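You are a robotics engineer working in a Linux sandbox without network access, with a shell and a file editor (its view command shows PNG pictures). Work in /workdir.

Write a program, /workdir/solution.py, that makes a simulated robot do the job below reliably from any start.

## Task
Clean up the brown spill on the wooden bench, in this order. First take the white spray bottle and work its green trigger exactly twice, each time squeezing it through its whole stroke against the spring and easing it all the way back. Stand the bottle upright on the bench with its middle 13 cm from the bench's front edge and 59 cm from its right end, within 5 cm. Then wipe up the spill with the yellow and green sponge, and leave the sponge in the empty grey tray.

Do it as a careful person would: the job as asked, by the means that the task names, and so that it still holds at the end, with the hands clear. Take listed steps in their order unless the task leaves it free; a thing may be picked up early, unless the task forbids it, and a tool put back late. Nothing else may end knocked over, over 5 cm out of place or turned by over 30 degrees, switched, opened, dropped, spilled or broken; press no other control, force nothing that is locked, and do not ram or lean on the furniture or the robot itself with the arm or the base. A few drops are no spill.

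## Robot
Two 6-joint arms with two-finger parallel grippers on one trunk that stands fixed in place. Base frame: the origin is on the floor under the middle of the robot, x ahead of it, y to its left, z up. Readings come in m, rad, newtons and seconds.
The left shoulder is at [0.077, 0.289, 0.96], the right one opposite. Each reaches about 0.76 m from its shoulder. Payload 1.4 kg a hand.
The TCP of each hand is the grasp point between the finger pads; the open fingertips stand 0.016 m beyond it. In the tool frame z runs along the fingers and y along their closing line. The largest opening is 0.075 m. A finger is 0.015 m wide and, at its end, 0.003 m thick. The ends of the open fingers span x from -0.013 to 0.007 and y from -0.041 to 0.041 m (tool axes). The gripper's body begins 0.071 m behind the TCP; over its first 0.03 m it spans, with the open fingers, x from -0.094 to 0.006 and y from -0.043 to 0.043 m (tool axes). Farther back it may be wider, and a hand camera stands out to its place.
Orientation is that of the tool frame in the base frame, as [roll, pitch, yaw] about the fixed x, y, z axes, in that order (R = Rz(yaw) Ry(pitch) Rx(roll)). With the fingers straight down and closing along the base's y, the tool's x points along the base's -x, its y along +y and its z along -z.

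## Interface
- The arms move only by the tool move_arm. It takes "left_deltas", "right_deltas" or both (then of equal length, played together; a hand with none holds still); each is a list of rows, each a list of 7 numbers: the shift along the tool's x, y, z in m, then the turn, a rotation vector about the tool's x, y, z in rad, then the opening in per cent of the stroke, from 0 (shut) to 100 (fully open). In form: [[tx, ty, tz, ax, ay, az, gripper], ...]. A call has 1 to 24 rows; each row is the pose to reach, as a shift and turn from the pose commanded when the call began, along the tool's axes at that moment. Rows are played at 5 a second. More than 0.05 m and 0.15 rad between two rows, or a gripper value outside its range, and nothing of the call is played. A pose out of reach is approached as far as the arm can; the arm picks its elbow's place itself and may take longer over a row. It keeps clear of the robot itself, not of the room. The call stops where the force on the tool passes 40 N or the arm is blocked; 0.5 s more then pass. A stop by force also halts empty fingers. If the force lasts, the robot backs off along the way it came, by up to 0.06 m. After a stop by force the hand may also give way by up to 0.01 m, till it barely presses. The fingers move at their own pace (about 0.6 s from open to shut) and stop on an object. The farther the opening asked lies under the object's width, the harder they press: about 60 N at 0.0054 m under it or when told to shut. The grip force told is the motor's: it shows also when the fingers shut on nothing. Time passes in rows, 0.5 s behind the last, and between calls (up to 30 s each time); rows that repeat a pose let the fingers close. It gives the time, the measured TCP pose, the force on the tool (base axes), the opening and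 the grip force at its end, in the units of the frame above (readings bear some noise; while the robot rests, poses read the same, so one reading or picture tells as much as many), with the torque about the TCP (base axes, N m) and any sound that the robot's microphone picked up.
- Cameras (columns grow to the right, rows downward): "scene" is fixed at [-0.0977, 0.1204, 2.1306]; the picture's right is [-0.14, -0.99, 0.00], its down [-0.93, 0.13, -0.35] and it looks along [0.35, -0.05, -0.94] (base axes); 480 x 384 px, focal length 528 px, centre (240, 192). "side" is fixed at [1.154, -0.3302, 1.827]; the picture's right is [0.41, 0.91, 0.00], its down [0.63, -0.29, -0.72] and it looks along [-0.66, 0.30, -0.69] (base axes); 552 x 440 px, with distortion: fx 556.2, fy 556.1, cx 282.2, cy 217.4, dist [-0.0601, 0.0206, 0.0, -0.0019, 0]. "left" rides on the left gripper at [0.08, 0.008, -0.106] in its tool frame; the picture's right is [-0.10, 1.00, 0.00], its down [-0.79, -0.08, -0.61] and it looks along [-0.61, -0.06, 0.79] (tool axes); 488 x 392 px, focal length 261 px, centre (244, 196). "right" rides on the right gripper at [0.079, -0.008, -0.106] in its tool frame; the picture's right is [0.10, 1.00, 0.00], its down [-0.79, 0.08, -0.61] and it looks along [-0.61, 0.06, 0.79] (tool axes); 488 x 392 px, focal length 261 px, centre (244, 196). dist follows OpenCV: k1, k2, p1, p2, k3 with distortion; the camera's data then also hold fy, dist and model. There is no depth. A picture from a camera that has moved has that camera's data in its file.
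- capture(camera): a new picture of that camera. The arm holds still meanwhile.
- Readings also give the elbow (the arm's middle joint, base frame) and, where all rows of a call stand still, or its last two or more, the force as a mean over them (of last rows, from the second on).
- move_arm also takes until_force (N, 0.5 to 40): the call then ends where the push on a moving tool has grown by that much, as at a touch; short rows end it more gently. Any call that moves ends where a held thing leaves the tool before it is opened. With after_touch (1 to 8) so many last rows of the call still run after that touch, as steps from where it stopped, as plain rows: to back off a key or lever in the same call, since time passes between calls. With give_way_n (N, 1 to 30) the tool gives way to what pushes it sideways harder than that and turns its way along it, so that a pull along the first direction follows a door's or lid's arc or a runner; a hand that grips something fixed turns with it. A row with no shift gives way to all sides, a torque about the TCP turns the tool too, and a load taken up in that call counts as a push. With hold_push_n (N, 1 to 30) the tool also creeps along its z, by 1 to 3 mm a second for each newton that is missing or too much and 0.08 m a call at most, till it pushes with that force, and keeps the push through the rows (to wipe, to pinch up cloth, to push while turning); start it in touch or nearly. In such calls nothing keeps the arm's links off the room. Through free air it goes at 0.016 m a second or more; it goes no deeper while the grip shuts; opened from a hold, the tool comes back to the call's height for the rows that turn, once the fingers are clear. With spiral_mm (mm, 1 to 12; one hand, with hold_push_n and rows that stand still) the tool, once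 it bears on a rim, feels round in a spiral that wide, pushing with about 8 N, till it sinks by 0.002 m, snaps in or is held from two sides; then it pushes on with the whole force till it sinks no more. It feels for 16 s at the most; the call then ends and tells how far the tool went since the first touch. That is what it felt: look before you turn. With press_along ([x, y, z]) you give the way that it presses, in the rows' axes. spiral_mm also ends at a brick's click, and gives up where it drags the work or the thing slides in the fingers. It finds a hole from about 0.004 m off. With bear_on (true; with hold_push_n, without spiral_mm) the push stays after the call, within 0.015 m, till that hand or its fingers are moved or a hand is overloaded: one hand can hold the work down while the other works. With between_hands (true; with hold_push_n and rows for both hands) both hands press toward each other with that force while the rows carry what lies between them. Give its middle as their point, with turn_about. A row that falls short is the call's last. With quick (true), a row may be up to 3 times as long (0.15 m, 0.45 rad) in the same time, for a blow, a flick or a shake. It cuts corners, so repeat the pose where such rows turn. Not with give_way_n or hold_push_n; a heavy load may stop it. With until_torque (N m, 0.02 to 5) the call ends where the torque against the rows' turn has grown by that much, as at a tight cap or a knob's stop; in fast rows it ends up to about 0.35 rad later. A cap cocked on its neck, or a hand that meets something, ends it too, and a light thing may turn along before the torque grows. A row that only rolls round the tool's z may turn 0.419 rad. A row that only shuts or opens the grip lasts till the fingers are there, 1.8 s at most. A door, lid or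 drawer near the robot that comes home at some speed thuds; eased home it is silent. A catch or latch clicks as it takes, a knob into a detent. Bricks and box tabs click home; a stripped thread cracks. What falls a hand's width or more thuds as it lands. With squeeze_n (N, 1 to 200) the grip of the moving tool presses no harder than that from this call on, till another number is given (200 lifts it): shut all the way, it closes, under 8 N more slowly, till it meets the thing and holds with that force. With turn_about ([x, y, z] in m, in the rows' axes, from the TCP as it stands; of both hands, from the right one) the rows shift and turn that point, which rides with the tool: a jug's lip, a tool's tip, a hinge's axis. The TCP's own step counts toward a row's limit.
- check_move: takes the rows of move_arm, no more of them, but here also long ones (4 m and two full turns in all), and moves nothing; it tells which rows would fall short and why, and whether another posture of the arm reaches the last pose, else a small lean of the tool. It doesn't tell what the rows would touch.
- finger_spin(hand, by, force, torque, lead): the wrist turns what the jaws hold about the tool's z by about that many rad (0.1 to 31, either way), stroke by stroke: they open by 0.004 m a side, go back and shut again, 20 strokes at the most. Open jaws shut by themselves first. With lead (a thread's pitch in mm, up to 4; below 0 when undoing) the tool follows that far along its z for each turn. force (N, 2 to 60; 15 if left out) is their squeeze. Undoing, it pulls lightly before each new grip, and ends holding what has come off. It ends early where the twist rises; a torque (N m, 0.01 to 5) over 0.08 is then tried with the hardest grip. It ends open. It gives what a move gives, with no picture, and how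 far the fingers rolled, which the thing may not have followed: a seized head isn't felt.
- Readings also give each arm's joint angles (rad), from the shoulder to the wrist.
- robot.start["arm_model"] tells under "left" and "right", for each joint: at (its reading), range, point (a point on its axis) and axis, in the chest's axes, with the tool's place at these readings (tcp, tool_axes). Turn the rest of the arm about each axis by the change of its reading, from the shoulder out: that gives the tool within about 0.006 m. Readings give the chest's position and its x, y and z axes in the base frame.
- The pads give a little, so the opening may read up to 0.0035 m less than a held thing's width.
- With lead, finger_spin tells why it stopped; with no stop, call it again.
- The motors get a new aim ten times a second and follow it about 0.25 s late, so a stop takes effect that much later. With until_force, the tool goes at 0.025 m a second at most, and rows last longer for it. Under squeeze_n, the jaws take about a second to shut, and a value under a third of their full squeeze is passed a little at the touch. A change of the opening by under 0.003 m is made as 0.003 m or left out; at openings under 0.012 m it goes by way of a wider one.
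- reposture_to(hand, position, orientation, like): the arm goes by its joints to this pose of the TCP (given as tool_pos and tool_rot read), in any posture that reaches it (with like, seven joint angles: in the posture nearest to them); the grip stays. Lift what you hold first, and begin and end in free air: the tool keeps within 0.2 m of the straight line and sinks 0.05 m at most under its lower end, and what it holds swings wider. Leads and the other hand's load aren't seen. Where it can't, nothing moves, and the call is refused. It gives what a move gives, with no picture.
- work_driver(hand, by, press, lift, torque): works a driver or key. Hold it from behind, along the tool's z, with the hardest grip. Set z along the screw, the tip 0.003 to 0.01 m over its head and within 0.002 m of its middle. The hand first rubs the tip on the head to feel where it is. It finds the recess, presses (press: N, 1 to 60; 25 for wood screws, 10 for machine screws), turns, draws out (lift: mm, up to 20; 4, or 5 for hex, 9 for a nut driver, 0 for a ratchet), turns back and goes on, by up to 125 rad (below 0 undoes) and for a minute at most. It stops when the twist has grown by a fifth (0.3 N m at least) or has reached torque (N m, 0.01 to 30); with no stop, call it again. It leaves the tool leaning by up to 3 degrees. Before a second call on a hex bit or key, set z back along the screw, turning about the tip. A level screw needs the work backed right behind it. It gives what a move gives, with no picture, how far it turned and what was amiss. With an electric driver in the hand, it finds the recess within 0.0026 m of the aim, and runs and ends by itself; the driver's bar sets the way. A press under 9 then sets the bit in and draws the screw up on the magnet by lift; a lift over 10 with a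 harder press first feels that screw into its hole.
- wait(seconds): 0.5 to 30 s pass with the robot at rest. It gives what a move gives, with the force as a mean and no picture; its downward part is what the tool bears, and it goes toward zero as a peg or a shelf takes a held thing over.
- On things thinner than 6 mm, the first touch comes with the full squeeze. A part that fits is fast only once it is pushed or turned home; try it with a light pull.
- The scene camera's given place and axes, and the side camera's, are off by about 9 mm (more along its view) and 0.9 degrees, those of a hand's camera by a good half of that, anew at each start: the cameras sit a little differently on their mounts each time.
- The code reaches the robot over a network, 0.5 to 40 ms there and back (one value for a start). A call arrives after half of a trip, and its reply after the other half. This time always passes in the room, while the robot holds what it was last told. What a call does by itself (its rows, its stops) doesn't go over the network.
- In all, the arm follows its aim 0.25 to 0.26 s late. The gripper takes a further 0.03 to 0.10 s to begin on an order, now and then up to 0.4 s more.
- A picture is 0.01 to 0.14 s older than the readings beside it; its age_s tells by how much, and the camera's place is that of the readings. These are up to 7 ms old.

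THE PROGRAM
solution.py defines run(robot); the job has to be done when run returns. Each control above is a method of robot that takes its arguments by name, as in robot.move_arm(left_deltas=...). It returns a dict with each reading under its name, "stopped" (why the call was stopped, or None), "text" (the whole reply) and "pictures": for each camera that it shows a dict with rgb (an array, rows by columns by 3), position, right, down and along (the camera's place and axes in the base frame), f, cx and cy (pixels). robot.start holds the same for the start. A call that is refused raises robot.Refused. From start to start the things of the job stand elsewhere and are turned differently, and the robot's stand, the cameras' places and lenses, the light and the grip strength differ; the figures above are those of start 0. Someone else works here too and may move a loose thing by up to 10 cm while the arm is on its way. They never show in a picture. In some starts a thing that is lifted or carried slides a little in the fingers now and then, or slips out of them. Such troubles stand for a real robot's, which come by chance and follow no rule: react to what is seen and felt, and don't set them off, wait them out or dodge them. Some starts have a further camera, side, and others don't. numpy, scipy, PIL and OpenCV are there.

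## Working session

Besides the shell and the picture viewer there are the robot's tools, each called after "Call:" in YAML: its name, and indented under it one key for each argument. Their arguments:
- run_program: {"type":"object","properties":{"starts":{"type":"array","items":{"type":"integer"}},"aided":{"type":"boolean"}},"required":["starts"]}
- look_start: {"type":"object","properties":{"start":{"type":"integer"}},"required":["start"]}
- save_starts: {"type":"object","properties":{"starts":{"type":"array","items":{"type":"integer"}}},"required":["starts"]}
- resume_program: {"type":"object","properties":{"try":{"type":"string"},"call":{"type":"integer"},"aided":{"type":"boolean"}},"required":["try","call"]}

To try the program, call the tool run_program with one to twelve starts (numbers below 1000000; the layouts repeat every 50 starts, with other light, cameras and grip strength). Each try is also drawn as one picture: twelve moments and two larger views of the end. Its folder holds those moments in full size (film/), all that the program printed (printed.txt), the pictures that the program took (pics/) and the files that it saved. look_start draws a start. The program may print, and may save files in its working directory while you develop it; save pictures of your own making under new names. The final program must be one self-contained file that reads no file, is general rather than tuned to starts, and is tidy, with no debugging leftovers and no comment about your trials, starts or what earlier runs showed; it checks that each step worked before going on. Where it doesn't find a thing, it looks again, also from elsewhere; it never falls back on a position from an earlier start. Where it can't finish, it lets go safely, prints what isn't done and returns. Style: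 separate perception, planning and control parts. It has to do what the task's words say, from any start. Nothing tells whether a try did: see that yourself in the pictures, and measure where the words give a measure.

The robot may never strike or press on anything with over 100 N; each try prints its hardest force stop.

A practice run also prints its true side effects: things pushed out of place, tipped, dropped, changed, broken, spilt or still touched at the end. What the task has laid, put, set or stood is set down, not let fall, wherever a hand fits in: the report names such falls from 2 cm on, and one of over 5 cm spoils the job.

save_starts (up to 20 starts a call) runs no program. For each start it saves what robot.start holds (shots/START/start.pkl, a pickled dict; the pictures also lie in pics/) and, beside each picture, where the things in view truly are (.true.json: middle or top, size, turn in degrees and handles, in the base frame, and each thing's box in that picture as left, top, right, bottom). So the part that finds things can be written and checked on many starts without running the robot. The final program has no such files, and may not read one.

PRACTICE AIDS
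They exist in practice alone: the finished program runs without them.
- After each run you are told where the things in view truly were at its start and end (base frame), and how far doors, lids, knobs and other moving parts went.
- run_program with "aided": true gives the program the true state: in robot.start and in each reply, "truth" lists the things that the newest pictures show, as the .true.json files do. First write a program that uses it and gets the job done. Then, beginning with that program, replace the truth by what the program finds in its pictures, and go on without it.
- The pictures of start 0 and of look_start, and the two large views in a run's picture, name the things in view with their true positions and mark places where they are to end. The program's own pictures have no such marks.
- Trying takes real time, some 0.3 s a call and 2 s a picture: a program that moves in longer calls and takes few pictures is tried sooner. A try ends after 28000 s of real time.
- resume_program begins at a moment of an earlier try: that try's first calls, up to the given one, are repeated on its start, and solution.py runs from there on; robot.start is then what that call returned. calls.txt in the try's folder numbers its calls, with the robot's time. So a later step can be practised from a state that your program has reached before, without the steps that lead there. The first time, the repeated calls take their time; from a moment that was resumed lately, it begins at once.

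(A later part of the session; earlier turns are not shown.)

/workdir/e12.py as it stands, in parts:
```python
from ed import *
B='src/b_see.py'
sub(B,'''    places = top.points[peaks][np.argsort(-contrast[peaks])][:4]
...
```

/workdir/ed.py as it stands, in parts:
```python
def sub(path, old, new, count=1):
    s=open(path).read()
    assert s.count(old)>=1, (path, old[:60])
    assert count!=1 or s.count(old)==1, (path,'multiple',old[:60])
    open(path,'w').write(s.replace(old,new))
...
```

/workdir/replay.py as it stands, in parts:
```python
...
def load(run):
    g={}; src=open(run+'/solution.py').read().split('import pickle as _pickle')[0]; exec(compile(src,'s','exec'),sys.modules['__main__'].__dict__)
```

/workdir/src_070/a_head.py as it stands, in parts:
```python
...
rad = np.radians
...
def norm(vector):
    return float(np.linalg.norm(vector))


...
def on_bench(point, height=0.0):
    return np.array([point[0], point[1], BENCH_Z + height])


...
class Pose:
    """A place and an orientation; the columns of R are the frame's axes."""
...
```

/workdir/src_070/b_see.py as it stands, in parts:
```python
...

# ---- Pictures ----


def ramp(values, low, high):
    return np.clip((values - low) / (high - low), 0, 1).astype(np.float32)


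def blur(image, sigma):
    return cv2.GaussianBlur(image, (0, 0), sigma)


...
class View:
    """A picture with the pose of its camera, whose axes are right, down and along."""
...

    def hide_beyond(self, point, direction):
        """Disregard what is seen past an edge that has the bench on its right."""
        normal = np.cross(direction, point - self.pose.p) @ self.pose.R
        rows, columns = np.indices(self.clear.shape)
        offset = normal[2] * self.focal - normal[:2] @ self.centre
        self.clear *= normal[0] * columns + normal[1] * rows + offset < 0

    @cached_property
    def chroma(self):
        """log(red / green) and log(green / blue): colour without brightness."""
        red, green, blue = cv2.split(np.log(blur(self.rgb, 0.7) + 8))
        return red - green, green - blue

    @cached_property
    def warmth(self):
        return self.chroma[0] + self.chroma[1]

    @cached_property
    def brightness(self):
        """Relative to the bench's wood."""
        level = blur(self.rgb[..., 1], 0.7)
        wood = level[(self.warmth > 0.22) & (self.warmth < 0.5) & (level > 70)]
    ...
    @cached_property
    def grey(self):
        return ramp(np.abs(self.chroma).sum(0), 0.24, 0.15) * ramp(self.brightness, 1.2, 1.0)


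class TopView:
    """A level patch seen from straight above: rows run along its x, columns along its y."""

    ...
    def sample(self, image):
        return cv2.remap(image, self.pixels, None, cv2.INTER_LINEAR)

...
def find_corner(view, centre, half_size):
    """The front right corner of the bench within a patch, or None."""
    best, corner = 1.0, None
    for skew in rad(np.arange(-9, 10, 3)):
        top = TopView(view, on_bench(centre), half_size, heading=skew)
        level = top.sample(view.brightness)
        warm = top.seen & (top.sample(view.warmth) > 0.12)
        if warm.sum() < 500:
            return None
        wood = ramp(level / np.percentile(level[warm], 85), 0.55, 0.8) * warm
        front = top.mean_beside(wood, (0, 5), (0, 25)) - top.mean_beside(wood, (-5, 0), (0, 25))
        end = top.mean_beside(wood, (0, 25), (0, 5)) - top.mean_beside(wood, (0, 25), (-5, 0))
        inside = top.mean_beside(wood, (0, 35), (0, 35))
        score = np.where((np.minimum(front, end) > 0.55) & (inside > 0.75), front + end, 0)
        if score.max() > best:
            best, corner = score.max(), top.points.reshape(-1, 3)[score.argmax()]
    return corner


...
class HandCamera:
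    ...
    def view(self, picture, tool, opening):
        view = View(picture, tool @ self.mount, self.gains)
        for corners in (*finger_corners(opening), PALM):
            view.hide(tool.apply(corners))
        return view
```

```bash
cd /workdir && cat ed.py && python - <<'EOF'
from ed import *
p='src/b_see.py'
sub(p,'''    @cached_property
    def brightness(self):
        """Relative to the bench's wood."""
        level = blur(self.rgb[..., 1], 0.7)
        wood = level[(self.warmth > 0.22) & (self.warmth < 0.5) & (level > 70)]
        return level / (np.median(wood) if len(wood) > 500 else 170.0)
''','''    def on_wood(self, image, usual):
        """The median over the bench's wood, or its usual value if none is in view."""
        wood = image[(self.warmth > 0.18) & (self.warmth < 0.5) & (self.rgb[..., 1] > 70)]
        return float(np.median(wood)) if len(wood) > 500 else usual

    @cached_property
    def brightness(self):
        """Relative to the bench's wood."""
        level = blur(self.rgb[..., 1], 0.7)
        return level / self.on_wood(level, 170.0)
''')
sub(p,'''    def grey(self):
        return ramp(np.abs(self.chroma).sum(0), 0.24, 0.15) * ramp(self.brightness, 1.2, 1.0)
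''','''    def grey(self):
        """Judged against the wood, which evens out the light's colour."""
        cast = self.on_wood(self.warmth, WOOD_WARMTH) - WOOD_WARMTH
        colour = np.abs(np.subtract(self.chroma, cast / 2)).sum(0)
        return ramp(colour, 0.24, 0.15) * ramp(self.brightness, 1.2, 1.0)
''')
sub(p,'''# ---- Pictures ----

''','''# ---- Pictures ----

WOOD_WARMTH = 0.32      # log(red / blue) in neutral light

''')
sub(p,'''    """The front right corner of the bench within a patch, or None."""
    best, corner = 1.0, None
    for skew in rad(np.arange(-9, 10, 3)):
        top = TopView(view, on_bench(centre), half_size, heading=skew)
        level = top.sample(view.brightness)
        warm = top.seen & (top.sample(view.warmth) > 0.12)
        if warm.sum() < 500:
            return None
''','''    """The front right corner of the bench within a patch, or None.

    The floor's colour is close to the wood's, so several dividing lines between them are tried.
    """
    best, corner = 1.0, None
    for skew, divide in itertools.product(rad(np.arange(-9, 10, 3)), (0.11, 0.16, 0.22)):
        top = TopView(view, on_bench(centre), half_size, heading=skew)
        level = top.sample(view.brightness)
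        warm = top.seen & (top.sample(view.warmth) > divide)
        if warm.sum() < 500:
            continue
''')
EOF
time python t62.py 070_start2264,070_start2274,070_start2277,070_start2271 -0.1,-0.05,0,0.05,0.1
```

```text
def sub(path, old, new, count=1):
    s=open(path).read()
    assert s.count(old)>=1, (path, old[:60])
    assert count!=1 or s.count(old)==1, (path,'multiple',old[:60])
    open(path,'w').write(s.replace(old,new))
def between(path, first, last, new):
    s=open(path).read(); a=s.index(first); b=s.index(last,a)
    open(path,'w').write(s[:a]+new+s[b:])
070_start2264 -0.10 fco=49 fco=2 fst=855/0.8 fbo=.88 fbo=.93 tbo=.92 fbo=.92 tbo=.91 fbo=.90 tbo=.90 cbo=.85 tbo=.86 tbo=.82 fbo=.91 fst=901/0.9 ftr=.98 ftr=.98 fsp=.96 fsp=.97 tsp=.95 tsp=.96 fst=0/1.0 ttr=.94 ftr=NONE ftr=.96 fsp=.97 fsp=.98
070_start2264 -0.05 fco=3 fco=2 fst=860/0.8 fbo=.88 fbo=.93 tbo=.92 fbo=.92 tbo=.91 fbo=.90 tbo=.89 cbo=.85 tbo=.86 tbo=.84 fbo=.91 fst=900/0.9 ftr=.98 ftr=.98 fsp=.96 fsp=.97 tsp=.96 tsp=.96 fst=0/1.0 ttr=.94 ftr=NONE ftr=.96 fsp=.97 fsp=.98
070_start2264 +0.00 fco=3 fco=2 fst=863/0.8 fbo=.88 fbo=.93 tbo=.92 fbo=.92 tbo=.91 fbo=.89 tbo=.89 cbo=.85 tbo=.87 tbo=.85 fbo=.91 fst=899/0.9 ftr=.98 ftr=.98 fsp=.96 fsp=.97 tsp=.96 tsp=.95 fst=0/1.0 ttr=.94 ftr=NONE ftr=.96 fsp=.98 fsp=.98
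070_start2264 +0.05 fco=3 fco=2 fst=867/0.8 fbo=.88 fbo=.93 tbo=.92 fbo=.92 tbo=.92 fbo=.89 tbo=.89 cbo=.86 tbo=.87 tbo=.84 fbo=.91 fst=898/0.9 ftr=.98 ftr=.98 fsp=.97 fsp=.97 tsp=.96 tsp=.95 fst=0/1.0 ttr=.93 ftr=NONE ftr=.96 fsp=.98 fsp=.98
070_start2264 +0.10 fco=0 fco=0 fst=872/0.8 fbo=.88 fbo=.93 tbo=.92 fbo=.92 tbo=.92 fbo=.88 tbo=.91 cbo=.86 tbo=.87 tbo=.83 fbo=.91 fst=898/0.9 ftr=.98 ftr=.98 fsp=.97 fsp=.97 tsp=.96 tsp=.95 fst=0/1.0 ttr=.89 ftr=NONE ftr=.96 fsp=.98 fsp=.98
070_start2274 -0.10 fco=8 fco=1 fst=767/0.8 fbo=.61 fbo=.85 fbo=.87 tbo=.92 fbo=.91 tbo=.90 fbo=.90 tbo=.89 fbo=.87 fbo=.90 tbo=.90 cbo=.88 tbo=.83 tbo=.70 fbo=.90 fst=971/0.9 ftr=NONE ftr=.93 fsp=.96 fsp=.97 tsp=.93 tsp=.86 fst=0/1.0 ttr=NONE ftr=.94 ftr=.94 fsp=.96 fsp=.97 tsp=.92 tsp=NONE ttr=NONE ftr=.92 ftr=NONE fsp=.98 fsp=.97
070_start2274 -0.05 fco=8 fco=0 fst=841/0.8 fbo=NONE fbo=.85 fbo=.87 tbo=.92 fbo=.92 tbo=.90 fbo=.89 tbo=.89 fbo=.87 fbo=.89 tbo=.90 cbo=.88 tbo=.83 tbo=.72 fbo=.90 fst=997/0.9 ftr=.98 ftr=.98 fsp=.96 fsp=.97 tsp=.95 tsp=.91 fst=0/1.0 ttr=.90 ftr=.98 ftr=.98 fsp=.97 fsp=.97 tsp=.96 tsp=.91 ttr=.90 ftr=.95 ftr=.96 fsp=.99 fsp=.97
070_start2274 +0.00 fco=8 fco=0 fst=874/0.8 fbo=NONE fbo=.85 fbo=.87 tbo=.92 fbo=.92 tbo=.90 fbo=.89 tbo=.89 fbo=.87 fbo=.89 tbo=.90 cbo=.88 tbo=.84 tbo=.75 fbo=.90 fst=1043/0.9 ftr=.98 ftr=.98 fsp=.96 fsp=.97 tsp=.95 tsp=.94 fst=0/1.0 ttr=.89 ftr=.98 ftr=.98 fsp=.97 fsp=.97 tsp=.97 tsp=.95 ttr=.89 ftr=.95 ftr=.95 fsp=.99 fsp=.97
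070_start2274 +0.05 fco=4 fco=0 fst=888/0.8 fbo=NONE fbo=.85 fbo=.87 tbo=.92 fbo=.92 tbo=.91 fbo=.88 tbo=.89 fbo=.87 fbo=.88 tbo=.91 cbo=.88 tbo=.85 tbo=.77 fbo=.90 fst=1057/0.9 ftr=.98 ftr=.98 fsp=.96 fsp=.97 tsp=.96 tsp=.95 fst=0/1.0 ttr=.89 ftr=.98 ftr=.98 fsp=.97 fsp=.97 tsp=.97 tsp=.96 ttr=.89 ftr=.95 ftr=.95 fsp=.99 fsp=.97
070_start2274 +0.10 fco=3 fco=0 fst=889/0.8 fbo=NONE fbo=.85 fbo=.87 tbo=.92 fbo=.92 tbo=.91 fbo=.88 tbo=.91 fbo=.87 fbo=.88 tbo=.91 cbo=.89 tbo=.87 tbo=.79 fbo=.90 fst=1055/0.9 ftr=.98 ftr=.98 fsp=.96 fsp=.97 tsp=.96 tsp=.95 fst=0/1.0 ttr=.89 ftr=.98 ftr=.98 fsp=.96 fsp=.97 tsp=.97 tsp=.96 ttr=.89 ftr=.95 ftr=.95 fsp=.99 fsp=.97
070_start2277 -0.10 fco=10 fco=2 fst=910/0.9 fbo=.86 fbo=.91 tbo=.92 fbo=.86 fbo=.91 tbo=.92 cbo=.86 tbo=.86 tbo=.82 fbo=.90 fst=964/0.9 ftr=.98 ftr=.98 fsp=.95 fsp=.97 tsp=.96 tsp=.95 fst=0/1.0 ttr=.93 ftr=.96 ftr=.96 fsp=.98 fsp=.98
070_start2277 -0.05 fco=6 fco=0 fst=920/0.9 fbo=.85 fbo=.91 tbo=.92 fbo=.87 fbo=.91 tbo=.92 cbo=.87 tbo=.87 tbo=.83 fbo=.90 fst=966/0.9 ftr=.98 ftr=.98 fsp=.95 fsp=.97 tsp=.96 tsp=.95 fst=0/1.0 ttr=.93 ftr=.96 ftr=.96 fsp=.97 fsp=.98
070_start2277 +0.00 fco=7 fco=0 fst=926/0.9 fbo=.85 fbo=.91 tbo=.92 fbo=.87 fbo=.90 tbo=.93 cbo=.87 tbo=.87 tbo=.84 fbo=.90 fst=966/0.9 ftr=.98 ftr=.98 fsp=.96 fsp=.97 tsp=.96 tsp=.96 fst=0/1.0 ttr=.93 ftr=.96 ftr=.96 fsp=.97 fsp=.98
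070_start2277 +0.05 fco=5 fco=0 fst=926/0.9 fbo=.85 fbo=.90 tbo=.92 fbo=.87 fbo=.90 tbo=.92 cbo=.87 tbo=.87 tbo=.85 fbo=.90 fst=965/0.9 ftr=.98 ftr=.98 fsp=.96 fsp=.97 tsp=.96 tsp=.96 fst=0/1.0 ttr=.93 ftr=.97 ftr=.96 fsp=.97 fsp=.98
070_start2277 +0.10 fco=2 fco=0 fst=927/0.9 fbo=.85 fbo=.90 tbo=.92 fbo=.86 fbo=.90 tbo=.93 cbo=.88 tbo=.88 tbo=.84 fbo=.90 fst=964/0.9 ftr=.98 ftr=.98 fsp=.96 fsp=.97 tsp=.96 tsp=.96 fst=0/1.0 ttr=.93 ftr=.97 ftr=.97 fsp=.98 fsp=.98
070_start2271 -0.10 fco=49 fco=48 fst=927/0.8 fbo=NONE fbo=.83 fbo=.90 tbo=.92 cbo=.85 tbo=.87 tbo=.81 fbo=.90 fst=928/0.9 ftr=.98 ftr=.97 fsp=.95 fsp=.97 tsp=.96 tsp=.96 fst=0/1.0 ttr=.91 ftr=.96 ftr=.96 fsp=.98 fsp=.98
070_start2271 -0.05 fco=49 fco=0 fst=956/0.8 fbo=NONE fbo=.83 fbo=.90 tbo=.92 cbo=.85 tbo=.87 tbo=.81 fbo=.90 fst=961/0.9 ftr=.97 ftr=.97 fsp=.95 fsp=.97 tsp=.96 tsp=.96 fst=0/1.0 ttr=.90 ftr=.96 ftr=.95 fsp=.97 fsp=.98
070_start2271 +0.00 fco=49 fco=0 fst=984/0.8 fbo=NONE fbo=.83 fbo=.89 tbo=.92 cbo=.86 tbo=.88 tbo=.81 fbo=.90 fst=966/0.9 ftr=.97 ftr=.97 fsp=.95 fsp=.97 tsp=.96 tsp=.96 fst=0/1.0 ttr=.89 ftr=.95 ftr=.95 fsp=.97 fsp=.99
070_start2271 +0.05 fco=0 fco=0 fst=1001/0.8 fbo=NONE fbo=.82 fbo=.89 tbo=.92 cbo=.86 tbo=.88 tbo=.81 fbo=.90 fst=965/0.9 ftr=.97 ftr=.97 fsp=.95 fsp=.97 tsp=.96 tsp=.95 fst=0/1.0 ttr=.87 ftr=.95 ftr=.95 fsp=.97 fsp=.99
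070_start2271 +0.10 fco=2 fco=0 fst=1000/0.8 fbo=NONE fbo=.82 fbo=.89 tbo=.92 cbo=.86 tbo=.88 tbo=.81 fbo=.89 fst=964/0.9 ftr=.97 ftr=.97 fsp=.95 fsp=.97 tsp=.96 tsp=.95 fst=0/1.0 ttr=.86 ftr=.95 ftr=.95 fsp=.98 fsp=.98
real	0m59.777s
user	1m57.165s
sys	0m0.765s
```

```bash
cd /workdir && python - <<'EOF'
from ed import *
p='src/b_see.py'
sub(p,'''    """The front right corner of the bench within a patch, or None.

    The floor's colour is close to the wood's, so several dividing lines between them are tried.
    """
    best, corner = 1.0, None
    for skew, divide in itertools.product(rad(np.arange(-9, 10, 3)), (0.11, 0.16, 0.22)):
        top = TopView(view, on_bench(centre), half_size, heading=skew)
        level = top.sample(view.brightness)
        warm = top.seen & (top.sample(view.warmth) > divide)
        if warm.sum() < 500:
            continue
''','''    """The front right corner of the bench within a patch, or None."""
    best, corner = 1.0, None
    for skew in rad(np.arange(-9, 10, 3)):
        top = TopView(view, on_bench(centre), half_size, heading=skew)
        level = top.sample(view.brightness)
        warm = top.seen & (top.sample(view.warmth) > view.cast + CORNER_T)
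        if warm.sum() < 500:
            return None
''')
sub(p,'''    def grey(self):
        """Judged against the wood, which evens out the light's colour."""
        cast = self.on_wood(self.warmth, WOOD_WARMTH) - WOOD_WARMTH
        colour = np.abs(np.subtract(self.chroma, cast / 2)).sum(0)
''','''    def grey(self):
        colour = np.abs(np.subtract(self.chroma, self.cast / 2)).sum(0)
''')
sub(p,'''    @cached_property
    def brightness(self):
''','''    @cached_property
    def cast(self):
        """The warmth that the light adds to all colours, as the wood shows it."""
        return self.on_wood(self.warmth, WOOD_WARMTH) - WOOD_WARMTH

    @cached_property
    def brightness(self):
''')
EOF
cat > t66.py <<'EOF'
from lib import *
import lib,glob
from multiprocessing import Pool
def unview(v,d=0):
    V=View({'rgb':v[3],'f':v[5],'cx':v[6][0]+.5,'cy':v[6][1]+.5},Pose(v[1],v[2])); V.rgb=np.float32(v[3])*np.float32([np.exp(d/2),1,np.exp(-d/2)]); V.clear=v[4].astype(np.float32); return V
TS=(0.13,0.145,0.16,0.175); DS=(-0.06,-0.03,0,0.03,0.06)
def job(d):
    cv2.setNumThreads(1)
    try: notes=pickle.load(open(d+'/notes.pkl','rb'))
    except Exception: return []
    rows=[]
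    for i,name,a,o in notes:
        if name!='find_corner' or o is None: continue
        e=np.zeros((len(TS),len(DS)))
        for k,dd in enumerate(DS):
            V=unview(a[0],dd)
            for j,T in enumerate(TS):
                lib.CORNER_T=T
                r=find_corner(V,np.array(a[1],float),np.array(a[2],float))
                e[j,k]=999 if r is None else 1000*norm(r-o)
        rows.append((d[5:],i,e))
    return rows
if __name__=='__main__':
    ds=sorted(glob.glob('runs/0[47][0568]_start*')+glob.glob('runs/03[25678]_start*')+glob.glob('runs/04[1-4]_start*'))
    with Pool(8) as p: rows=sum(p.map(job,ds),[])
    E=np.array([r[2] for r in rows]); print(len(rows)); print('none\n',(E==999).sum(0)); print('>12mm\n',((E>12)&(E<999)).sum(0)); print('>6mm\n',((E>6)&(E<999)).sum(0))
    for r in rows:
        if (r[2][:3]>12).any(): print(r[0],r[1],np.round(r[2]).astype(int).tolist())
EOF
nproc; time python t66.py
```

```text
2
218
none
 [[0 1 2 2 2]
 [0 0 0 0 0]
 [0 0 0 0 0]
 [0 0 0 0 0]]
>12mm
 [[0 0 0 0 0]
 [0 0 0 0 0]
 [0 0 0 0 0]
 [0 0 0 0 0]]
>6mm
 [[0 2 2 2 3]
 [0 0 0 0 0]
 [0 0 0 0 0]
 [1 0 0 0 0]]
035_start117 4 [[4, 4, 999, 999, 999], [0, 0, 0, 0, 0], [3, 3, 3, 0, 0], [2, 2, 2, 2, 2]]
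046_start224 6 [[0, 999, 999, 999, 999], [0, 0, 2, 2, 0], [0, 0, 0, 0, 0], [0, 0, 0, 0, 0]]
real	8m2.655s
user	15m49.661s
sys	0m3.374s
```

```bash
cd /workdir && python - <<'EOF'
from ed import *
p='src/b_see.py'
sub(p,'view.cast + CORNER_T','view.cast + WOOD_WARMTH / 2')
EOF
./build.sh final; python lint.py; md5sum solution.py; wc -l solution.py; grep -n "pickle\|open(\|truth\|_REC" solution.py; python t62.py 070_start2271,070_start2272,070_start2273 0
```

```text
unused def run 1869
unused arg far_to_near _eye
ebfabb7f596cdea1dc8b5c41061f692d  solution.py
1886 solution.py
825:        """Fit the joints' offsets to all turns that have been seen between reading and truth."""
1378:    def ease_open(self):
1663:        hand.ease_open()
1671:        hand.ease_open()
070_start2271 +0.00 fco=0 fco=0 fst=984/0.8 fbo=NONE fbo=.83 fbo=.89 tbo=.92 cbo=.86 tbo=.88 tbo=.81 fbo=.90 fst=966/0.9 ftr=.97 ftr=.97 fsp=.95 fsp=.97 tsp=.96 tsp=.96 fst=0/1.0 ttr=.89 ftr=.95 ftr=.95 fsp=.97 fsp=.99
070_start2272 +0.00 fco=3 fco=0 fst=844/0.8 fbo=.87 fbo=.91 tbo=.91 fbo=.90 tbo=.93 cbo=.87 tbo=.87 tbo=.85 fbo=.90 fst=932/0.9 ftr=.98 ftr=.98 fsp=.96 fsp=.97 tsp=.96 tsp=.96 fst=0/1.0 ttr=.94 ftr=NONE ftr=.94 fsp=.98 fsp=.98
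070_start2273 +0.00 fco=1 fco=0 fst=935/0.8 fbo=.88 fbo=.90 tbo=.91 fbo=.89 tbo=.93 cbo=.86 tbo=.86 tbo=.83 fbo=.85 fbo=.90 tbo=.90 fbo=.91 fst=936/0.9 ftr=.99 ftr=.98 fsp=.96 fsp=.97 tsp=.96 tsp=.96 fst=0/1.0 ttr=.94 ftr=.98 ftr=.96 fsp=.98 fsp=.99
```

Call:
run_program:
  starts: [3275,3276,3278,3279,3280,3281,3282,3283,3284,3285,3286,3287]

```text
start 3275: the program ran to its end; ended at 280 s after 147 calls; force stops 0; side effects: none; picture: runs/071_start3275/film.png
truly, at the start (base frame, m): spray bottle trigger middle [0.571, -0.155, 0.945], turned to -0.0 degrees (shut 0.0, open 20.0); spray bottle middle [0.58, -0.191, 0.855], turned -75.0 degrees; bench front strip top [0.55, 0.0, 0.72], turned -90.0 degrees; sponge middle [0.551, 0.094, 0.736]; fittings tray middle [0.574, 0.363, 0.742], turned -88.0 degrees
truly, at the end (base frame, m): spray bottle trigger middle [0.571, -0.321, 0.945], turned to -0.0 degrees (shut 0.0, open 20.0); spray bottle middle [0.535, -0.315, 0.855], turned 171.0 degrees; bench front strip top [0.55, 0.0, 0.72], turned -90.0 degrees; sponge middle [0.582, 0.366, 0.74]; fittings tray middle [0.574, 0.363, 0.742], turned -88.0 degrees
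truly, parts that move: spray bottle trigger turns from 0 (shut) to 20 (open) degrees: -0 at the start, -0 to 20 on the way, -0 at the end; screwdriver reverse button slides from 0 (shut) to 3 (open) mm: -0 at the start, -0 to -0 on the way, -0 at the end; screwdriver forward button slides from 0 (shut) to 3 (open) mm: -0 at the start, -0 to -0 on the way, -0 at the end; screwdriver bit holder turns from 0 (shut) to 360 (open) degrees: 0 at the start, 0 to 0 on the way, 0 at the end
The job is done.

start 3276: the program ran to its end; ended at 296 s after 152 calls; force stops 0; side effects: none; picture: runs/071_start3276/film.png
truly, at the start (base frame, m): spray bottle trigger middle [0.449, -0.174, 0.945], turned to -0.0 degrees (shut 0.0, open 20.0); spray bottle middle [0.431, -0.142, 0.855], turned 120.0 degrees; bench front strip top [0.5, 0.05, 0.72], turned -90.0 degrees; sponge middle [0.505, 0.147, 0.736]; fittings tray middle [0.44, 0.387, 0.742], turned 35.0 degrees
truly, at the end (base frame, m): spray bottle trigger middle [0.522, -0.265, 0.945], turned to -0.0 degrees (shut 0.0, open 20.0); spray bottle middle [0.486, -0.259, 0.855], turned 170.0 degrees; bench front strip top [0.5, 0.05, 0.72], turned -90.0 degrees; sponge middle [0.441, 0.387, 0.74]; fittings tray middle [0.44, 0.387, 0.742], turned 35.0 degrees
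truly, parts that move: spray bottle trigger turns from 0 (shut) to 20 (open) degrees: -0 at the start, -0 to 20 on the way, -0 at the end; screwdriver reverse button slides from 0 (shut) to 3 (open) mm: -0 at the start, -0 to -0 on the way, -0 at the end; screwdriver forward button slides from 0 (shut) to 3 (open) mm: -0 at the start, -0 to -0 on the way, -0 at the end; screwdriver bit holder turns from 0 (shut) to 360 (open) degrees: 0 at the start, 0 to 0 on the way, 0 at the end
The job is done.

start 3278: the program ran to its end; ended at 287 s after 148 calls; force stops 0; side effects: none; picture: runs/071_start3278/film.png
truly, at the start (base frame, m): spray bottle trigger middle [0.426, -0.051, 0.945], turned to -0.0 degrees (shut 0.0, open 20.0); spray bottle middle [0.451, -0.077, 0.855], turned -47.0 degrees; bench front strip top [0.5, 0.1, 0.72], turned -90.0 degrees; sponge middle [0.43, 0.193, 0.736]; fittings tray middle [0.553, 0.449, 0.742], turned -130.0 degrees; screwdriver battery middle [0.721, 0.36, 0.741], turned 8.0 degrees
truly, at the end (base frame, m): spray bottle trigger middle [0.523, -0.213, 0.945], turned to -0.0 degrees (shut 0.0, open 20.0); spray bottle middle [0.486, -0.213, 0.855], turned -180.0 degrees; bench front strip top [0.5, 0.1, 0.72], turned -90.0 degrees; sponge middle [0.552, 0.449, 0.74]; fittings tray middle [0.553, 0.449, 0.742], turned -130.0 degrees
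truly, parts that move: spray bottle trigger turns from 0 (shut) to 20 (open) degrees: -0 at the start, -0 to 20 on the way, -0 at the end; screwdriver reverse button slides from 0 (shut) to 3 (open) mm: -0 at the start, -0 to -0 on the way, -0 at the end; screwdriver forward button slides from 0 (shut) to 3 (open) mm: -0 at the start, -0 to -0 on the way, -0 at the end; screwdriver bit holder turns from 0 (shut) to 360 (open) degrees: 0 at the start, 0 to 0 on the way, 0 at the end
The job is done.

start 3279: the program ran to its end; ended at 337 s after 174 calls; force stops 0; side effects: none; picture: runs/071_start3279/film.png
truly, at the start (base frame, m): spray bottle trigger middle [0.581, -0.05, 0.945], turned to -0.0 degrees (shut 0.0, open 20.0); spray bottle middle [0.617, -0.058, 0.855], turned -12.0 degrees; bench front strip top [0.55, 0.1, 0.72], turned -90.0 degrees; sponge middle [0.482, 0.192, 0.736]; fittings tray middle [0.521, 0.382, 0.742], turned 142.0 degrees
truly, at the end (base frame, m): spray bottle trigger middle [0.571, -0.199, 0.945], turned to -0.0 degrees (shut 0.0, open 20.0); spray bottle middle [0.535, -0.205, 0.855], turned -171.0 degrees; bench front strip top [0.55, 0.1, 0.72], turned -90.0 degrees; sponge middle [0.517, 0.389, 0.74]; fittings tray middle [0.517, 0.383, 0.742], turned 141.0 degrees
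truly, parts that move: spray bottle trigger turns from 0 (shut) to 20 (open) degrees: -0 at the start, -0 to 20 on the way, -0 at the end; screwdriver reverse button slides from 0 (shut) to 3 (open) mm: -0 at the start, -0 to -0 on the way, -0 at the end; screwdriver forward button slides from 0 (shut) to 3 (open) mm: -0 at the start, -0 to -0 on the way, -0 at the end; screwdriver bit holder turns from 0 (shut) to 360 (open) degrees: 0 at the start, 0 to 0 on the way, 0 at the end
The job is done.

start 3280: the program ran to its end; ended at 288 s after 148 calls; force stops 0; side effects: none; picture: runs/071_start3280/film.png
truly, at the start (base frame, m): spray bottle trigger middle [0.517, -0.167, 0.945], turned to -0.0 degrees (shut 0.0, open 20.0); spray bottle middle [0.513, -0.131, 0.855], turned 96.0 degrees; bench front strip top [0.5, 0.05, 0.72], turned -90.0 degrees; sponge middle [0.415, 0.147, 0.736]; fittings tray middle [0.443, 0.378, 0.742], turned 54.0 degrees
truly, at the end (base frame, m): spray bottle trigger middle [0.519, -0.254, 0.945], turned to -0.0 degrees (shut 0.0, open 20.0); spray bottle middle [0.482, -0.254, 0.855], turned -180.0 degrees; bench front strip top [0.5, 0.05, 0.72], turned -90.0 degrees; sponge middle [0.443, 0.377, 0.74]; fittings tray middle [0.443, 0.378, 0.742], turned 54.0 degrees
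truly, parts that move: spray bottle trigger turns from 0 (shut) to 20 (open) degrees: -0 at the start, -0 to 20 on the way, -0 at the end; screwdriver reverse button slides from 0 (shut) to 3 (open) mm: -0 at the start, -0 to -0 on the way, -0 at the end; screwdriver forward button slides from 0 (shut) to 3 (open) mm: -0 at the start, -0 to -0 on the way, -0 at the end; screwdriver bit holder turns from 0 (shut) to 360 (open) degrees: 0 at the start, 0 to 0 on the way, 0 at the end
The job is done.

start 3281: the program ran to its end; ended at 328 s after 169 calls; force stops 0; side effects: none; picture: runs/071_start3281/film.png
truly, at the start (base frame, m): spray bottle trigger middle [0.461, -0.121, 0.945], turned to -0.0 degrees (shut 0.0, open 20.0); spray bottle middle [0.487, -0.096, 0.855], turned 44.0 degrees; bench front strip top [0.5, 0.1, 0.72], turned -90.0 degrees; sponge middle [0.419, 0.3, 0.736]; fittings tray middle [0.573, 0.37, 0.742], turned 145.0 degrees
truly, at the end (base frame, m): spray bottle trigger middle [0.522, -0.205, 0.945], turned to -0.0 degrees (shut 0.0, open 20.0); spray bottle middle [0.486, -0.205, 0.855], turned 180.0 degrees; bench front strip top [0.5, 0.1, 0.72], turned -90.0 degrees; sponge middle [0.575, 0.375, 0.74]; fittings tray middle [0.573, 0.37, 0.742], turned 145.0 degrees
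truly, parts that move: spray bottle trigger turns from 0 (shut) to 20 (open) degrees: -0 at the start, -0 to 20 on the way, -0 at the end; screwdriver reverse button slides from 0 (shut) to 3 (open) mm: -0 at the start, -0 to -0 on the way, -0 at the end; screwdriver forward button slides from 0 (shut) to 3 (open) mm: -0 at the start, -0 to -0 on the way, -0 at the end; screwdriver bit holder turns from 0 (shut) to 360 (open) degrees: 0 at the start, 0 to 0 on the way, 0 at the end
The job is done.

start 3282: the program ran to its end; ended at 331 s after 178 calls; force stops 0; side effects: none; picture: runs/071_start3282/film.png
truly, at the start (base frame, m): spray bottle trigger middle [0.456, -0.186, 0.945], turned to -0.0 degrees (shut 0.0, open 20.0); spray bottle middle [0.492, -0.184, 0.855], turned 3.0 degrees; bench front strip top [0.45, 0.0, 0.72], turned -90.0 degrees; sponge middle [0.512, 0.09, 0.736]; fittings tray middle [0.419, 0.304, 0.742], turned 158.0 degrees; screwdriver battery middle [0.671, 0.26, 0.741], turned 8.0 degrees
truly, at the end (base frame, m): spray bottle trigger middle [0.47, -0.316, 0.945], turned to -0.0 degrees (shut 0.0, open 20.0); spray bottle middle [0.435, -0.303, 0.855], turned 160.0 degrees; bench front strip top [0.45, 0.0, 0.72], turned -90.0 degrees; sponge middle [0.421, 0.315, 0.74]; fittings tray middle [0.419, 0.304, 0.742], turned 158.0 degrees
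truly, parts that move: spray bottle trigger turns from 0 (shut) to 20 (open) degrees: -0 at the start, -0 to 20 on the way, -0 at the end; screwdriver reverse button slides from 0 (shut) to 3 (open) mm: -0 at the start, -0 to -0 on the way, -0 at the end; screwdriver forward button slides from 0 (shut) to 3 (open) mm: -0 at the start, -0 to -0 on the way, -0 at the end; screwdriver bit holder turns from 0 (shut) to 360 (open) degrees: 0 at the start, 0 to 0 on the way, 0 at the end
The job is done.

start 3283: the program ran to its end; ended at 218 s after 118 calls; force stops 0; side effects: spray tipped; sponge was laid on the spill, not wiped over it; picture: runs/071_start3283/film.png
truly, at the start (base frame, m): spray bottle trigger middle [0.482, -0.214, 0.945], turned to -0.0 degrees (shut 0.0, open 20.0); spray bottle middle [0.517, -0.202, 0.855], turned 20.0 degrees; bench front strip top [0.45, 0.0, 0.72], turned -90.0 degrees; sponge middle [0.489, 0.067, 0.736]; fittings tray middle [0.44, 0.261, 0.742], turned 71.0 degrees
truly, at the end (base frame, m): spray bottle trigger middle [0.309, -0.097, 0.07], turned to -0.0 degrees (shut 0.0, open 20.0); spray bottle middle [0.239, -0.03, 0.072], turned -156.0 degrees; bench front strip top [0.45, 0.0, 0.72], turned -90.0 degrees; sponge middle [0.489, 0.067, 0.736]; fittings tray middle [0.44, 0.261, 0.742], turned 71.0 degrees
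truly, parts that move: spray bottle trigger turns from 0 (shut) to 20 (open) degrees: -0 at the start, -0 to 20 on the way, -0 at the end; screwdriver reverse button slides from 0 (shut) to 3 (open) mm: -0 at the start, -0 to -0 on the way, -0 at the end
Setback: stopped in row 19 (right hand): the held thing left the tool.
Giving up: the standing bottle was not found. Not done: standing the bottle at its place, wiping up the spill, leaving the sponge in the tray.

start 3284: the program ran to its end; ended at 281 s after 151 calls; force stops 0; side effects: none; picture: runs/071_start3284/film.png
truly, at the start (base frame, m): spray bottle trigger middle [0.529, -0.148, 0.945], turned to -0.0 degrees (shut 0.0, open 20.0); spray bottle middle [0.558, -0.171, 0.855], turned -38.0 degrees; bench front strip top [0.5, 0.05, 0.72], turned -90.0 degrees; sponge middle [0.459, 0.137, 0.736]; fittings tray middle [0.454, 0.331, 0.742], turned -73.0 degrees
truly, at the end (base frame, m): spray bottle trigger middle [0.515, -0.238, 0.945], turned to -0.0 degrees (shut 0.0, open 20.0); spray bottle middle [0.479, -0.245, 0.855], turned -169.0 degrees; bench front strip top [0.5, 0.05, 0.72], turned -90.0 degrees; sponge middle [0.458, 0.333, 0.74]; fittings tray middle [0.454, 0.331, 0.742], turned -73.0 degrees
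truly, parts that move: spray bottle trigger turns from 0 (shut) to 20 (open) degrees: -0 at the start, -0 to 20 on the way, -0 at the end; screwdriver reverse button slides from 0 (shut) to 3 (open) mm: -0 at the start, -0 to -0 on the way, -0 at the end; screwdriver forward button slides from 0 (shut) to 3 (open) mm: -0 at the start, -0 to -0 on the way, -0 at the end; screwdriver bit holder turns from 0 (shut) to 360 (open) degrees: 0 at the start, 0 to 0 on the way, 0 at the end
The job is done.

start 3285: the program ran to its end; ended at 286 s after 147 calls; force stops 0; side effects: none; picture: runs/071_start3285/film.png
truly, at the start (base frame, m): spray bottle trigger middle [0.431, -0.124, 0.945], turned to -0.0 degrees (shut 0.0, open 20.0); spray bottle middle [0.463, -0.143, 0.855], turned -31.0 degrees; bench front strip top [0.5, 0.05, 0.72], turned -90.0 degrees; sponge middle [0.427, 0.169, 0.736]; fittings tray middle [0.57, 0.413, 0.742], turned 15.0 degrees
truly, at the end (base frame, m): spray bottle trigger middle [0.525, -0.267, 0.945], turned to -0.0 degrees (shut 0.0, open 20.0); spray bottle middle [0.488, -0.261, 0.855], turned 171.0 degrees; bench front strip top [0.5, 0.05, 0.72], turned -90.0 degrees; sponge middle [0.559, 0.41, 0.74]; fittings tray middle [0.557, 0.41, 0.742], turned 16.0 degrees
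truly, parts that move: spray bottle trigger turns from 0 (shut) to 20 (open) degrees: -0 at the start, -0 to 20 on the way, -0 at the end; screwdriver reverse button slides from 0 (shut) to 3 (open) mm: -0 at the start, -0 to -0 on the way, -0 at the end; screwdriver forward button slides from 0 (shut) to 3 (open) mm: -0 at the start, -0 to -0 on the way, -0 at the end; screwdriver bit holder turns from 0 (shut) to 360 (open) degrees: 0 at the start, 0 to 0 on the way, 0 at the end
The job is done.

start 3286: the program ran to its end; ended at 283 s after 150 calls; force stops 0; side effects: none; picture: runs/071_start3286/film.png
truly, at the start (base frame, m): spray bottle trigger middle [0.545, -0.195, 0.945], turned to -0.0 degrees (shut 0.0, open 20.0); spray bottle middle [0.508, -0.201, 0.855], turned -171.0 degrees; bench front strip top [0.5, 0.0, 0.72], turned -90.0 degrees; sponge middle [0.458, 0.097, 0.736]; fittings tray middle [0.512, 0.261, 0.742], turned 167.0 degrees
truly, at the end (base frame, m): spray bottle trigger middle [0.516, -0.33, 0.945], turned to -0.0 degrees (shut 0.0, open 20.0); spray bottle middle [0.481, -0.318, 0.855], turned 161.0 degrees; bench front strip top [0.5, 0.0, 0.72], turned -90.0 degrees; sponge middle [0.501, 0.267, 0.74]; fittings tray middle [0.5, 0.263, 0.742], turned 168.0 degrees
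truly, parts that move: spray bottle trigger turns from 0 (shut) to 20 (open) degrees: -0 at the start, -0 to 20 on the way, -0 at the end; screwdriver reverse button slides from 0 (shut) to 3 (open) mm: -0 at the start, -0 to -0 on the way, -0 at the end; screwdriver forward button slides from 0 (shut) to 3 (open) mm: -0 at the start, -0 to -0 on the way, -0 at the end; screwdriver bit holder turns from 0 (shut) to 360 (open) degrees: 0 at the start, 0 to 0 on the way, 0 at the end
Setback: stopped in row 6 (right hand): the held thing left the tool.
The job is done.

start 3287: the program ran to its end; ended at 293 s after 150 calls; force stops 0; side effects: none; picture: runs/071_start3287/film.png
truly, at the start (base frame, m): spray bottle trigger middle [0.442, -0.129, 0.945], turned to -0.0 degrees (shut 0.0, open 20.0); spray bottle middle [0.467, -0.102, 0.855], turned 47.0 degrees; bench front strip top [0.5, 0.1, 0.72], turned -90.0 degrees; sponge middle [0.499, 0.195, 0.736]; fittings tray middle [0.545, 0.397, 0.742], turned 35.0 degrees
truly, at the end (base frame, m): spray bottle trigger middle [0.527, -0.199, 0.945], turned to -0.0 degrees (shut 0.0, open 20.0); spray bottle middle [0.491, -0.206, 0.855], turned -170.0 degrees; bench front strip top [0.5, 0.1, 0.72], turned -90.0 degrees; sponge middle [0.545, 0.392, 0.74]; fittings tray middle [0.545, 0.397, 0.742], turned 35.0 degrees
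truly, parts that move: spray bottle trigger turns from 0 (shut) to 20 (open) degrees: -0 at the start, -0 to 20 on the way, -0 at the end; screwdriver reverse button slides from 0 (shut) to 3 (open) mm: -0 at the start, -0 to -0 on the way, -0 at the end; screwdriver forward button slides from 0 (shut) to 3 (open) mm: -0 at the start, -0 to -0 on the way, -0 at the end; screwdriver bit holder turns from 0 (shut) to 360 (open) degrees: 0 at the start, 0 to 0 on the way, 0 at the end
The job is done.
```

View /workdir/runs/071_start3283/film.png

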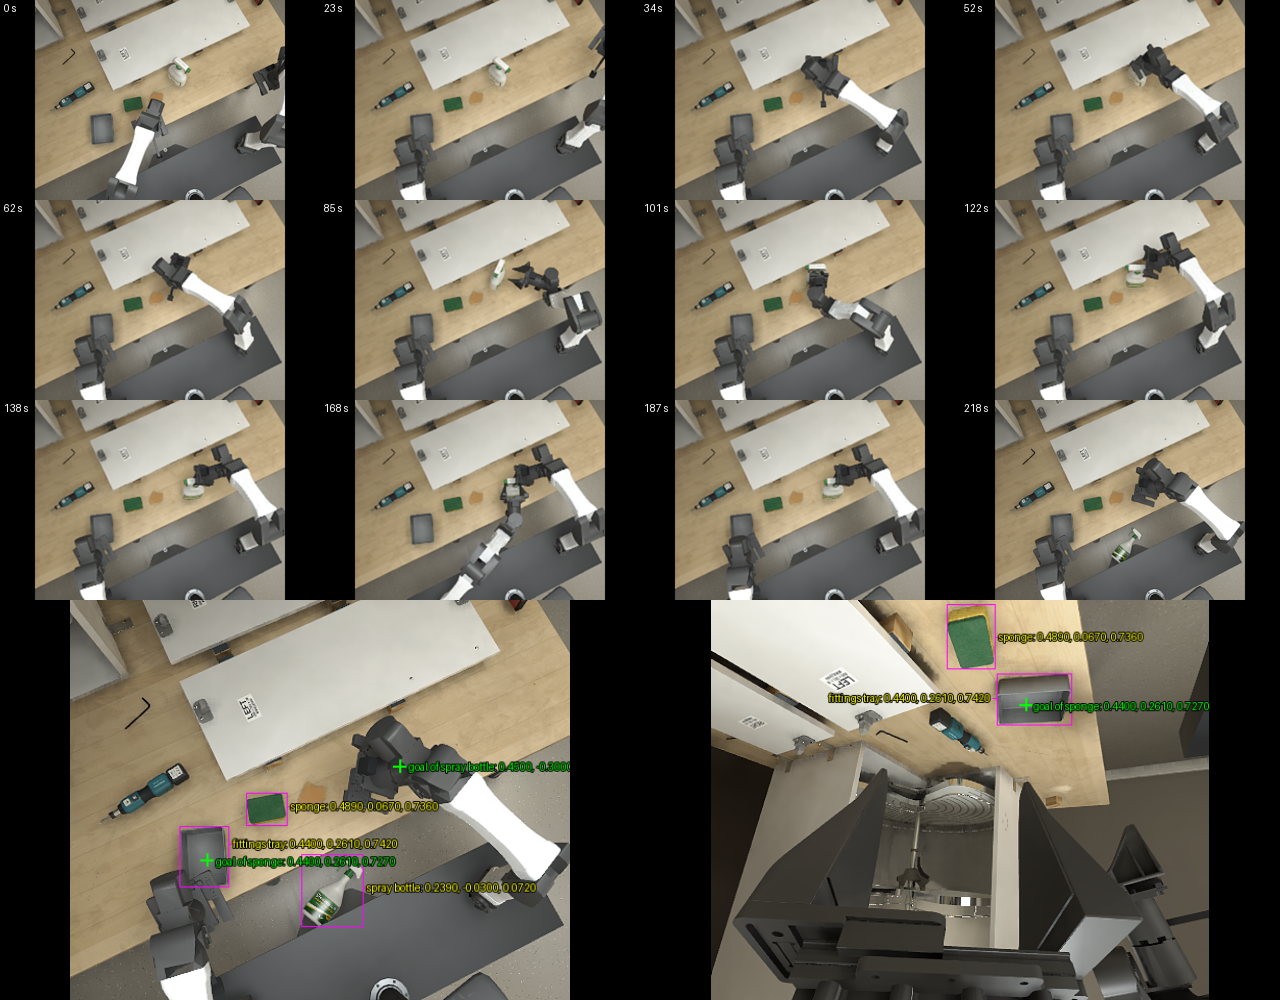

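```bash
cd /workdir && ls runs/071_start3283 runs/071_start3283/film runs/071_start3283/pics | head -80; cut -c1-220 runs/071_start3283/calls.txt | sed -n 60,100p; cat lg.py
```

```text
runs/071_start3283:
calls.txt
film
film.png
pics
printed.txt
solution.py

runs/071_start3283/film:
00_0s.png
01_23s.png
02_34s.png
03_52s.png
04_62s.png
05_85s.png
06_101s.png
07_122s.png
08_138s.png
09_168s.png
10_187s.png
11_218s.png

runs/071_start3283/pics:
000_left.json
000_left.png
000_right.json
000_right.png
000_scene.json
000_scene.png
000_side.json
000_side.png
005_right.json
005_right.png
007_right.json
007_right.png
011_left.json
011_left.png
014_left.json
014_left.png
018_right.json
018_right.png
021_right.json
021_right.png
028_right.json
028_right.png
032_right.json
032_right.png
053_right.json
053_right.png
058_right.json
058_right.png
060_right.json
060_right.png
078_right.json
078_right.png
082_right.json
082_right.png
088_right.json
088_right.png
102_left.json
102_left.png
107_left.json
107_left.png
113_left.json
113_left.png
134_right.json
134_right.png
136_right.json
136_right.png
139_right.json
139_right.png
141_right.json
141_right.png
143_right.json
143_right.png
145_right.json
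145_right.png
60 114.9 s move_arm
61 114.9 s capture
62 118.3 s move_arm
63 120.0 s move_arm
64 120.9 s move_arm
65 120.9 s capture
66 122.3 s move_arm
67 123.2 s move_arm
68 124.1 s move_arm
69 125.1 s move_arm
70 125.1 s capture
71 126.7 s move_arm
72 127.7 s move_arm
73 129.0 s move_arm
74 131.7 s move_arm
75 132.8 s move_arm
76 138.1 s move_arm
77 143.5 s move_arm
78 144.8 s move_arm
79 146.9 s move_arm
80 147.8 s move_arm
81 147.8 s capture
82 149.7 s move_arm
83 150.6 s move_arm
84 151.5 s move_arm
85 152.4 s move_arm
86 152.4 s capture
87 153.7 s move_arm
88 154.6 s move_arm
89 155.5 s move_arm
90 156.4 s move_arm
91 156.4 s capture
92 157.8 s move_arm
93 158.7 s move_arm
94 161.0 s move_arm
95 167.6 s move_arm
96 168.9 s move_arm
97 171.3 s move_arm
98 176.8 s move_arm
99 177.9 s move_arm
100 179.8 s move_arm
import pickle,sys,numpy as np
np.set_printoptions(suppress=True,precision=3,linewidth=220)
from scipy.spatial.transform import Rotation as Ro
log=pickle.load(open(sys.argv[1]+'/log.pkl','rb')); lo,hi=int(sys.argv[2]),int(sys.argv[3]); hands=sys.argv[4] if len(sys.argv)>4 else 'lr'
for i,(n,k,r) in enumerate(log):
    if not lo<=i<=hi: continue
    s=f'{i} {n[:4]} '+' '.join(f'{a[0]}{len(b)}' if a.endswith('deltas') else f'{a[:3]}={b}' for a,b in k.items())
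    if 'left_tool_pos' in r:
        for h in ('left','right'):
            if h[0] in hands:
                z=Ro.from_euler('xyz',r[h+'_tool_rot']).as_matrix()[:,2]
                s+=f" |{np.array(r[h+'_tool_pos'])} h{np.degrees(np.arctan2(z[1],z[0])):.0f} d{-np.degrees(np.arcsin(z[2])):.0f} w={r[h+'_gripper_width']} ff={r[h+'_finger_force']:.0f} F={np.round(r.get(h+'_mean force',r[h+'_force'])).astype(int)}"
                if 'j' in hands: s+=f" q={np.round(r[h+'_joint angles'],2)}"
        for t in r.get('truth') or []:
            if t['name']=='spray bottle' and 's' not in hands: s+=f" B{t['centre']} y{t['yaw']:.0f} t{t['tilt']} f{t['foot_top_z'][0]}"
            if t['name']=='spray bottle trigger' and abs(t['now'])>0.4: s+=f" trig{t['now']}"
            if t['name']=='sponge' and 's' in hands: s+=f" S{t['centre']}"
    if r.get('heard'): s+=f" heard {r['heard']}"
    if r.get('stopped'): s+=' STOP '+r['stopped'][:60]
    print(s)
```

```bash
cd /workdir && cp solution.py final_071.py; cut -c1-220 runs/071_start3283/calls.txt | sed -n 100,120p; cat probe4.py | head -40; ls runs | grep 227
```

```text
100 179.8 s move_arm
101 181.3 s move_arm
102 186.7 s move_arm
103 188.2 s move_arm
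104 193.0 s move_arm
105 197.2 s move_arm
106 199.1 s move_arm
107 201.6 s move_arm
108 201.6 s capture
109 204.5 s move_arm
110 204.5 s capture
111 208.4 s move_arm
112 208.4 s capture
113 211.2 s move_arm
114 211.2 s capture
115 215.1 s move_arm
116 215.1 s capture
117 218.1 s move_arm
118 218.1 s capture

_first_run=_run
def _run(robot):
    log=_pickle.load(open('/workdir/runs/038_start205/log.pkl','rb')); notes=_pickle.load(open('/workdir/runs/038_start205/notes.pkl','rb'))
    now=robot.start; robot.start=log[0][2]
    link=Link(robot); left,right=link.hands
    link.readings=now
    for h in link.hands: h.fall_back()
    left.opening=0.0
    site=Site(0.42,-0.79,np.array([0.575,0.035,0.72]))
    W=SpongeWork(left,right,site); W.engaged=True
    t=[o for i,n,a,o in notes if n=='track_tray'][0]; W.tray=Pose.upright(on_bench(t[1]),Pose(t[1],t[2]).heading)
    W.set_down(left.aim); W.withdraw()
    persist(W.put_away,W.let_go); print('done')
046_start227
047_start227
070_start2270
070_start2271
070_start2272
070_start2273
070_start2274
070_start2277
```

```bash
cd /workdir && cat > solution.py <<'EOF'
import numpy as np
def show(tag, r):
    print(tag, r.get('t'), np.round(r.get('right_tool_pos', [0]), 3), np.round(r.get('right_tool_rot', [0]), 2), r.get('right_gripper_width'), r.get('heard'), r.get('stopped'))
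    for t in r.get('truth') or []:
        if t['name'] == 'spray bottle':
            print('   B', t['centre'], t['yaw'], t['tilt'], t['foot_top_z'])
def run(robot):
    show('start', robot.start)
    print(robot.start.get('text'))
    for c in ('right', 'scene', 'side'):
        try: show(c, robot.capture(camera=c))
        except robot.Refused as e: print(e)
    show('wait', robot.wait(seconds=2))
    for c in ('right', 'scene'):
        show(c, robot.capture(camera=c))
EOF
```

```text
(no output)
```

Call:
resume_program:
  try: "071_start3283"
  call: 104
  aided: true

```text
start 3283: the program ran to its end; ended at 196 s after 6 calls; force stops 0; side effects: spray tipped; sponge was laid on the spill, not wiped over it; picture: runs/072_start3283/film.png
truly, at the start (base frame, m): spray bottle trigger middle [0.482, -0.214, 0.945], turned to -0.0 degrees (shut 0.0, open 20.0); spray bottle middle [0.517, -0.202, 0.855], turned 20.0 degrees; bench front strip top [0.45, 0.0, 0.72], turned -90.0 degrees; sponge middle [0.489, 0.067, 0.736]; fittings tray middle [0.44, 0.261, 0.742], turned 71.0 degrees
truly, at the end (base frame, m): spray bottle trigger middle [0.31, -0.097, 0.07], turned to -0.0 degrees (shut 0.0, open 20.0); spray bottle middle [0.239, -0.03, 0.072], turned -156.0 degrees; bench front strip top [0.45, 0.0, 0.72], turned -90.0 degrees; sponge middle [0.489, 0.067, 0.736]; fittings tray middle [0.44, 0.261, 0.742], turned 71.0 degrees; left door panel middle [0.746, -0.275, 0.78], turned 1.0 degrees; padded batten middle [0.75, -0.365, 0.743], turned -89.0 degrees
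truly, parts that move: spray bottle trigger turns from 0 (shut) to 20 (open) degrees: -0 at the start, -0 to 20 on the way, -0 at the end; screwdriver reverse button slides from 0 (shut) to 3 (open) mm: -0 at the start, -0 to -0 on the way, -0 at the end
start 193.0 [ 0.455 -0.261  1.045] [-3.06  0.98 -2.61] 0.0 None stopped in row 19 (right hand): the held thing left the tool; the commanded pose is now the measured one
   B [0.223, -0.138, 0.608] -32.0 158 [0.461, 0.754]
t: 193.0
left_tool_pos: [0.2783, 0.2672, 1.0575]
left_tool_rot: [-3.107, 0.346, -3.062]
left_force: [-0.3, -0.8, 0.2]
left_wrist_torque: [-0.02, 0.04, -0.02]
left_gripper_width: 0.075
left_finger_force: 0.0
left_joint angles: [0.136, -0.297, 0.0, 1.759, 1.333, 1.609, 0.204]
left_elbow: [0.0029, 0.3081, 1.212]
right_tool_pos: [0.4554, -0.2611, 1.0452]
right_tool_rot: [-3.056, 0.977, -2.606]
right_force: [0.0, 0.2, -1.0]
right_wrist_torque: [0.01, -0.01, 0.01]
right_gripper_width: 0.0
right_finger_force: 39.0
right_joint angles: [-0.023, -0.152, 0.0, 1.972, 0.393, 1.196, -0.325]
right_elbow: [0.04, -0.3, 1.221]
right joints allow a turn about the tool's z of: [2.443, -1.745]
chest position: [-0.0003, 0.0001, 0.9602]
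chest axes: [[1.0, 0.0, 0.0], [0.0, 1.0, 0.0], [0.0, 0.0, 1.0]]
stopped in row 19 (right hand): the held thing left the tool; the commanded pose is now the measured one
right None [0] [0] None None None
   B [0.223, -0.138, 0.608] -32.0 158 [0.461, 0.754]
scene None [0] [0] None None None
   B [0.218, -0.139, 0.591] -29.0 159 [0.445, 0.738]
side None [0] [0] None None None
   B [0.213, -0.14, 0.574] -26.0 160 [0.428, 0.721]
wait 195.6 [ 0.456 -0.261  1.045] [-3.06  0.98 -2.61] 0.0 thud, thud None
   B [0.239, -0.03, 0.072] -156.0 91 [0.04, 0.104]
right None [0] [0] None None None
   B [0.239, -0.03, 0.072] -156.0 91 [0.04, 0.104]
scene None [0] [0] None None None
   B [0.239, -0.03, 0.072] -156.0 91 [0.04, 0.104]
```

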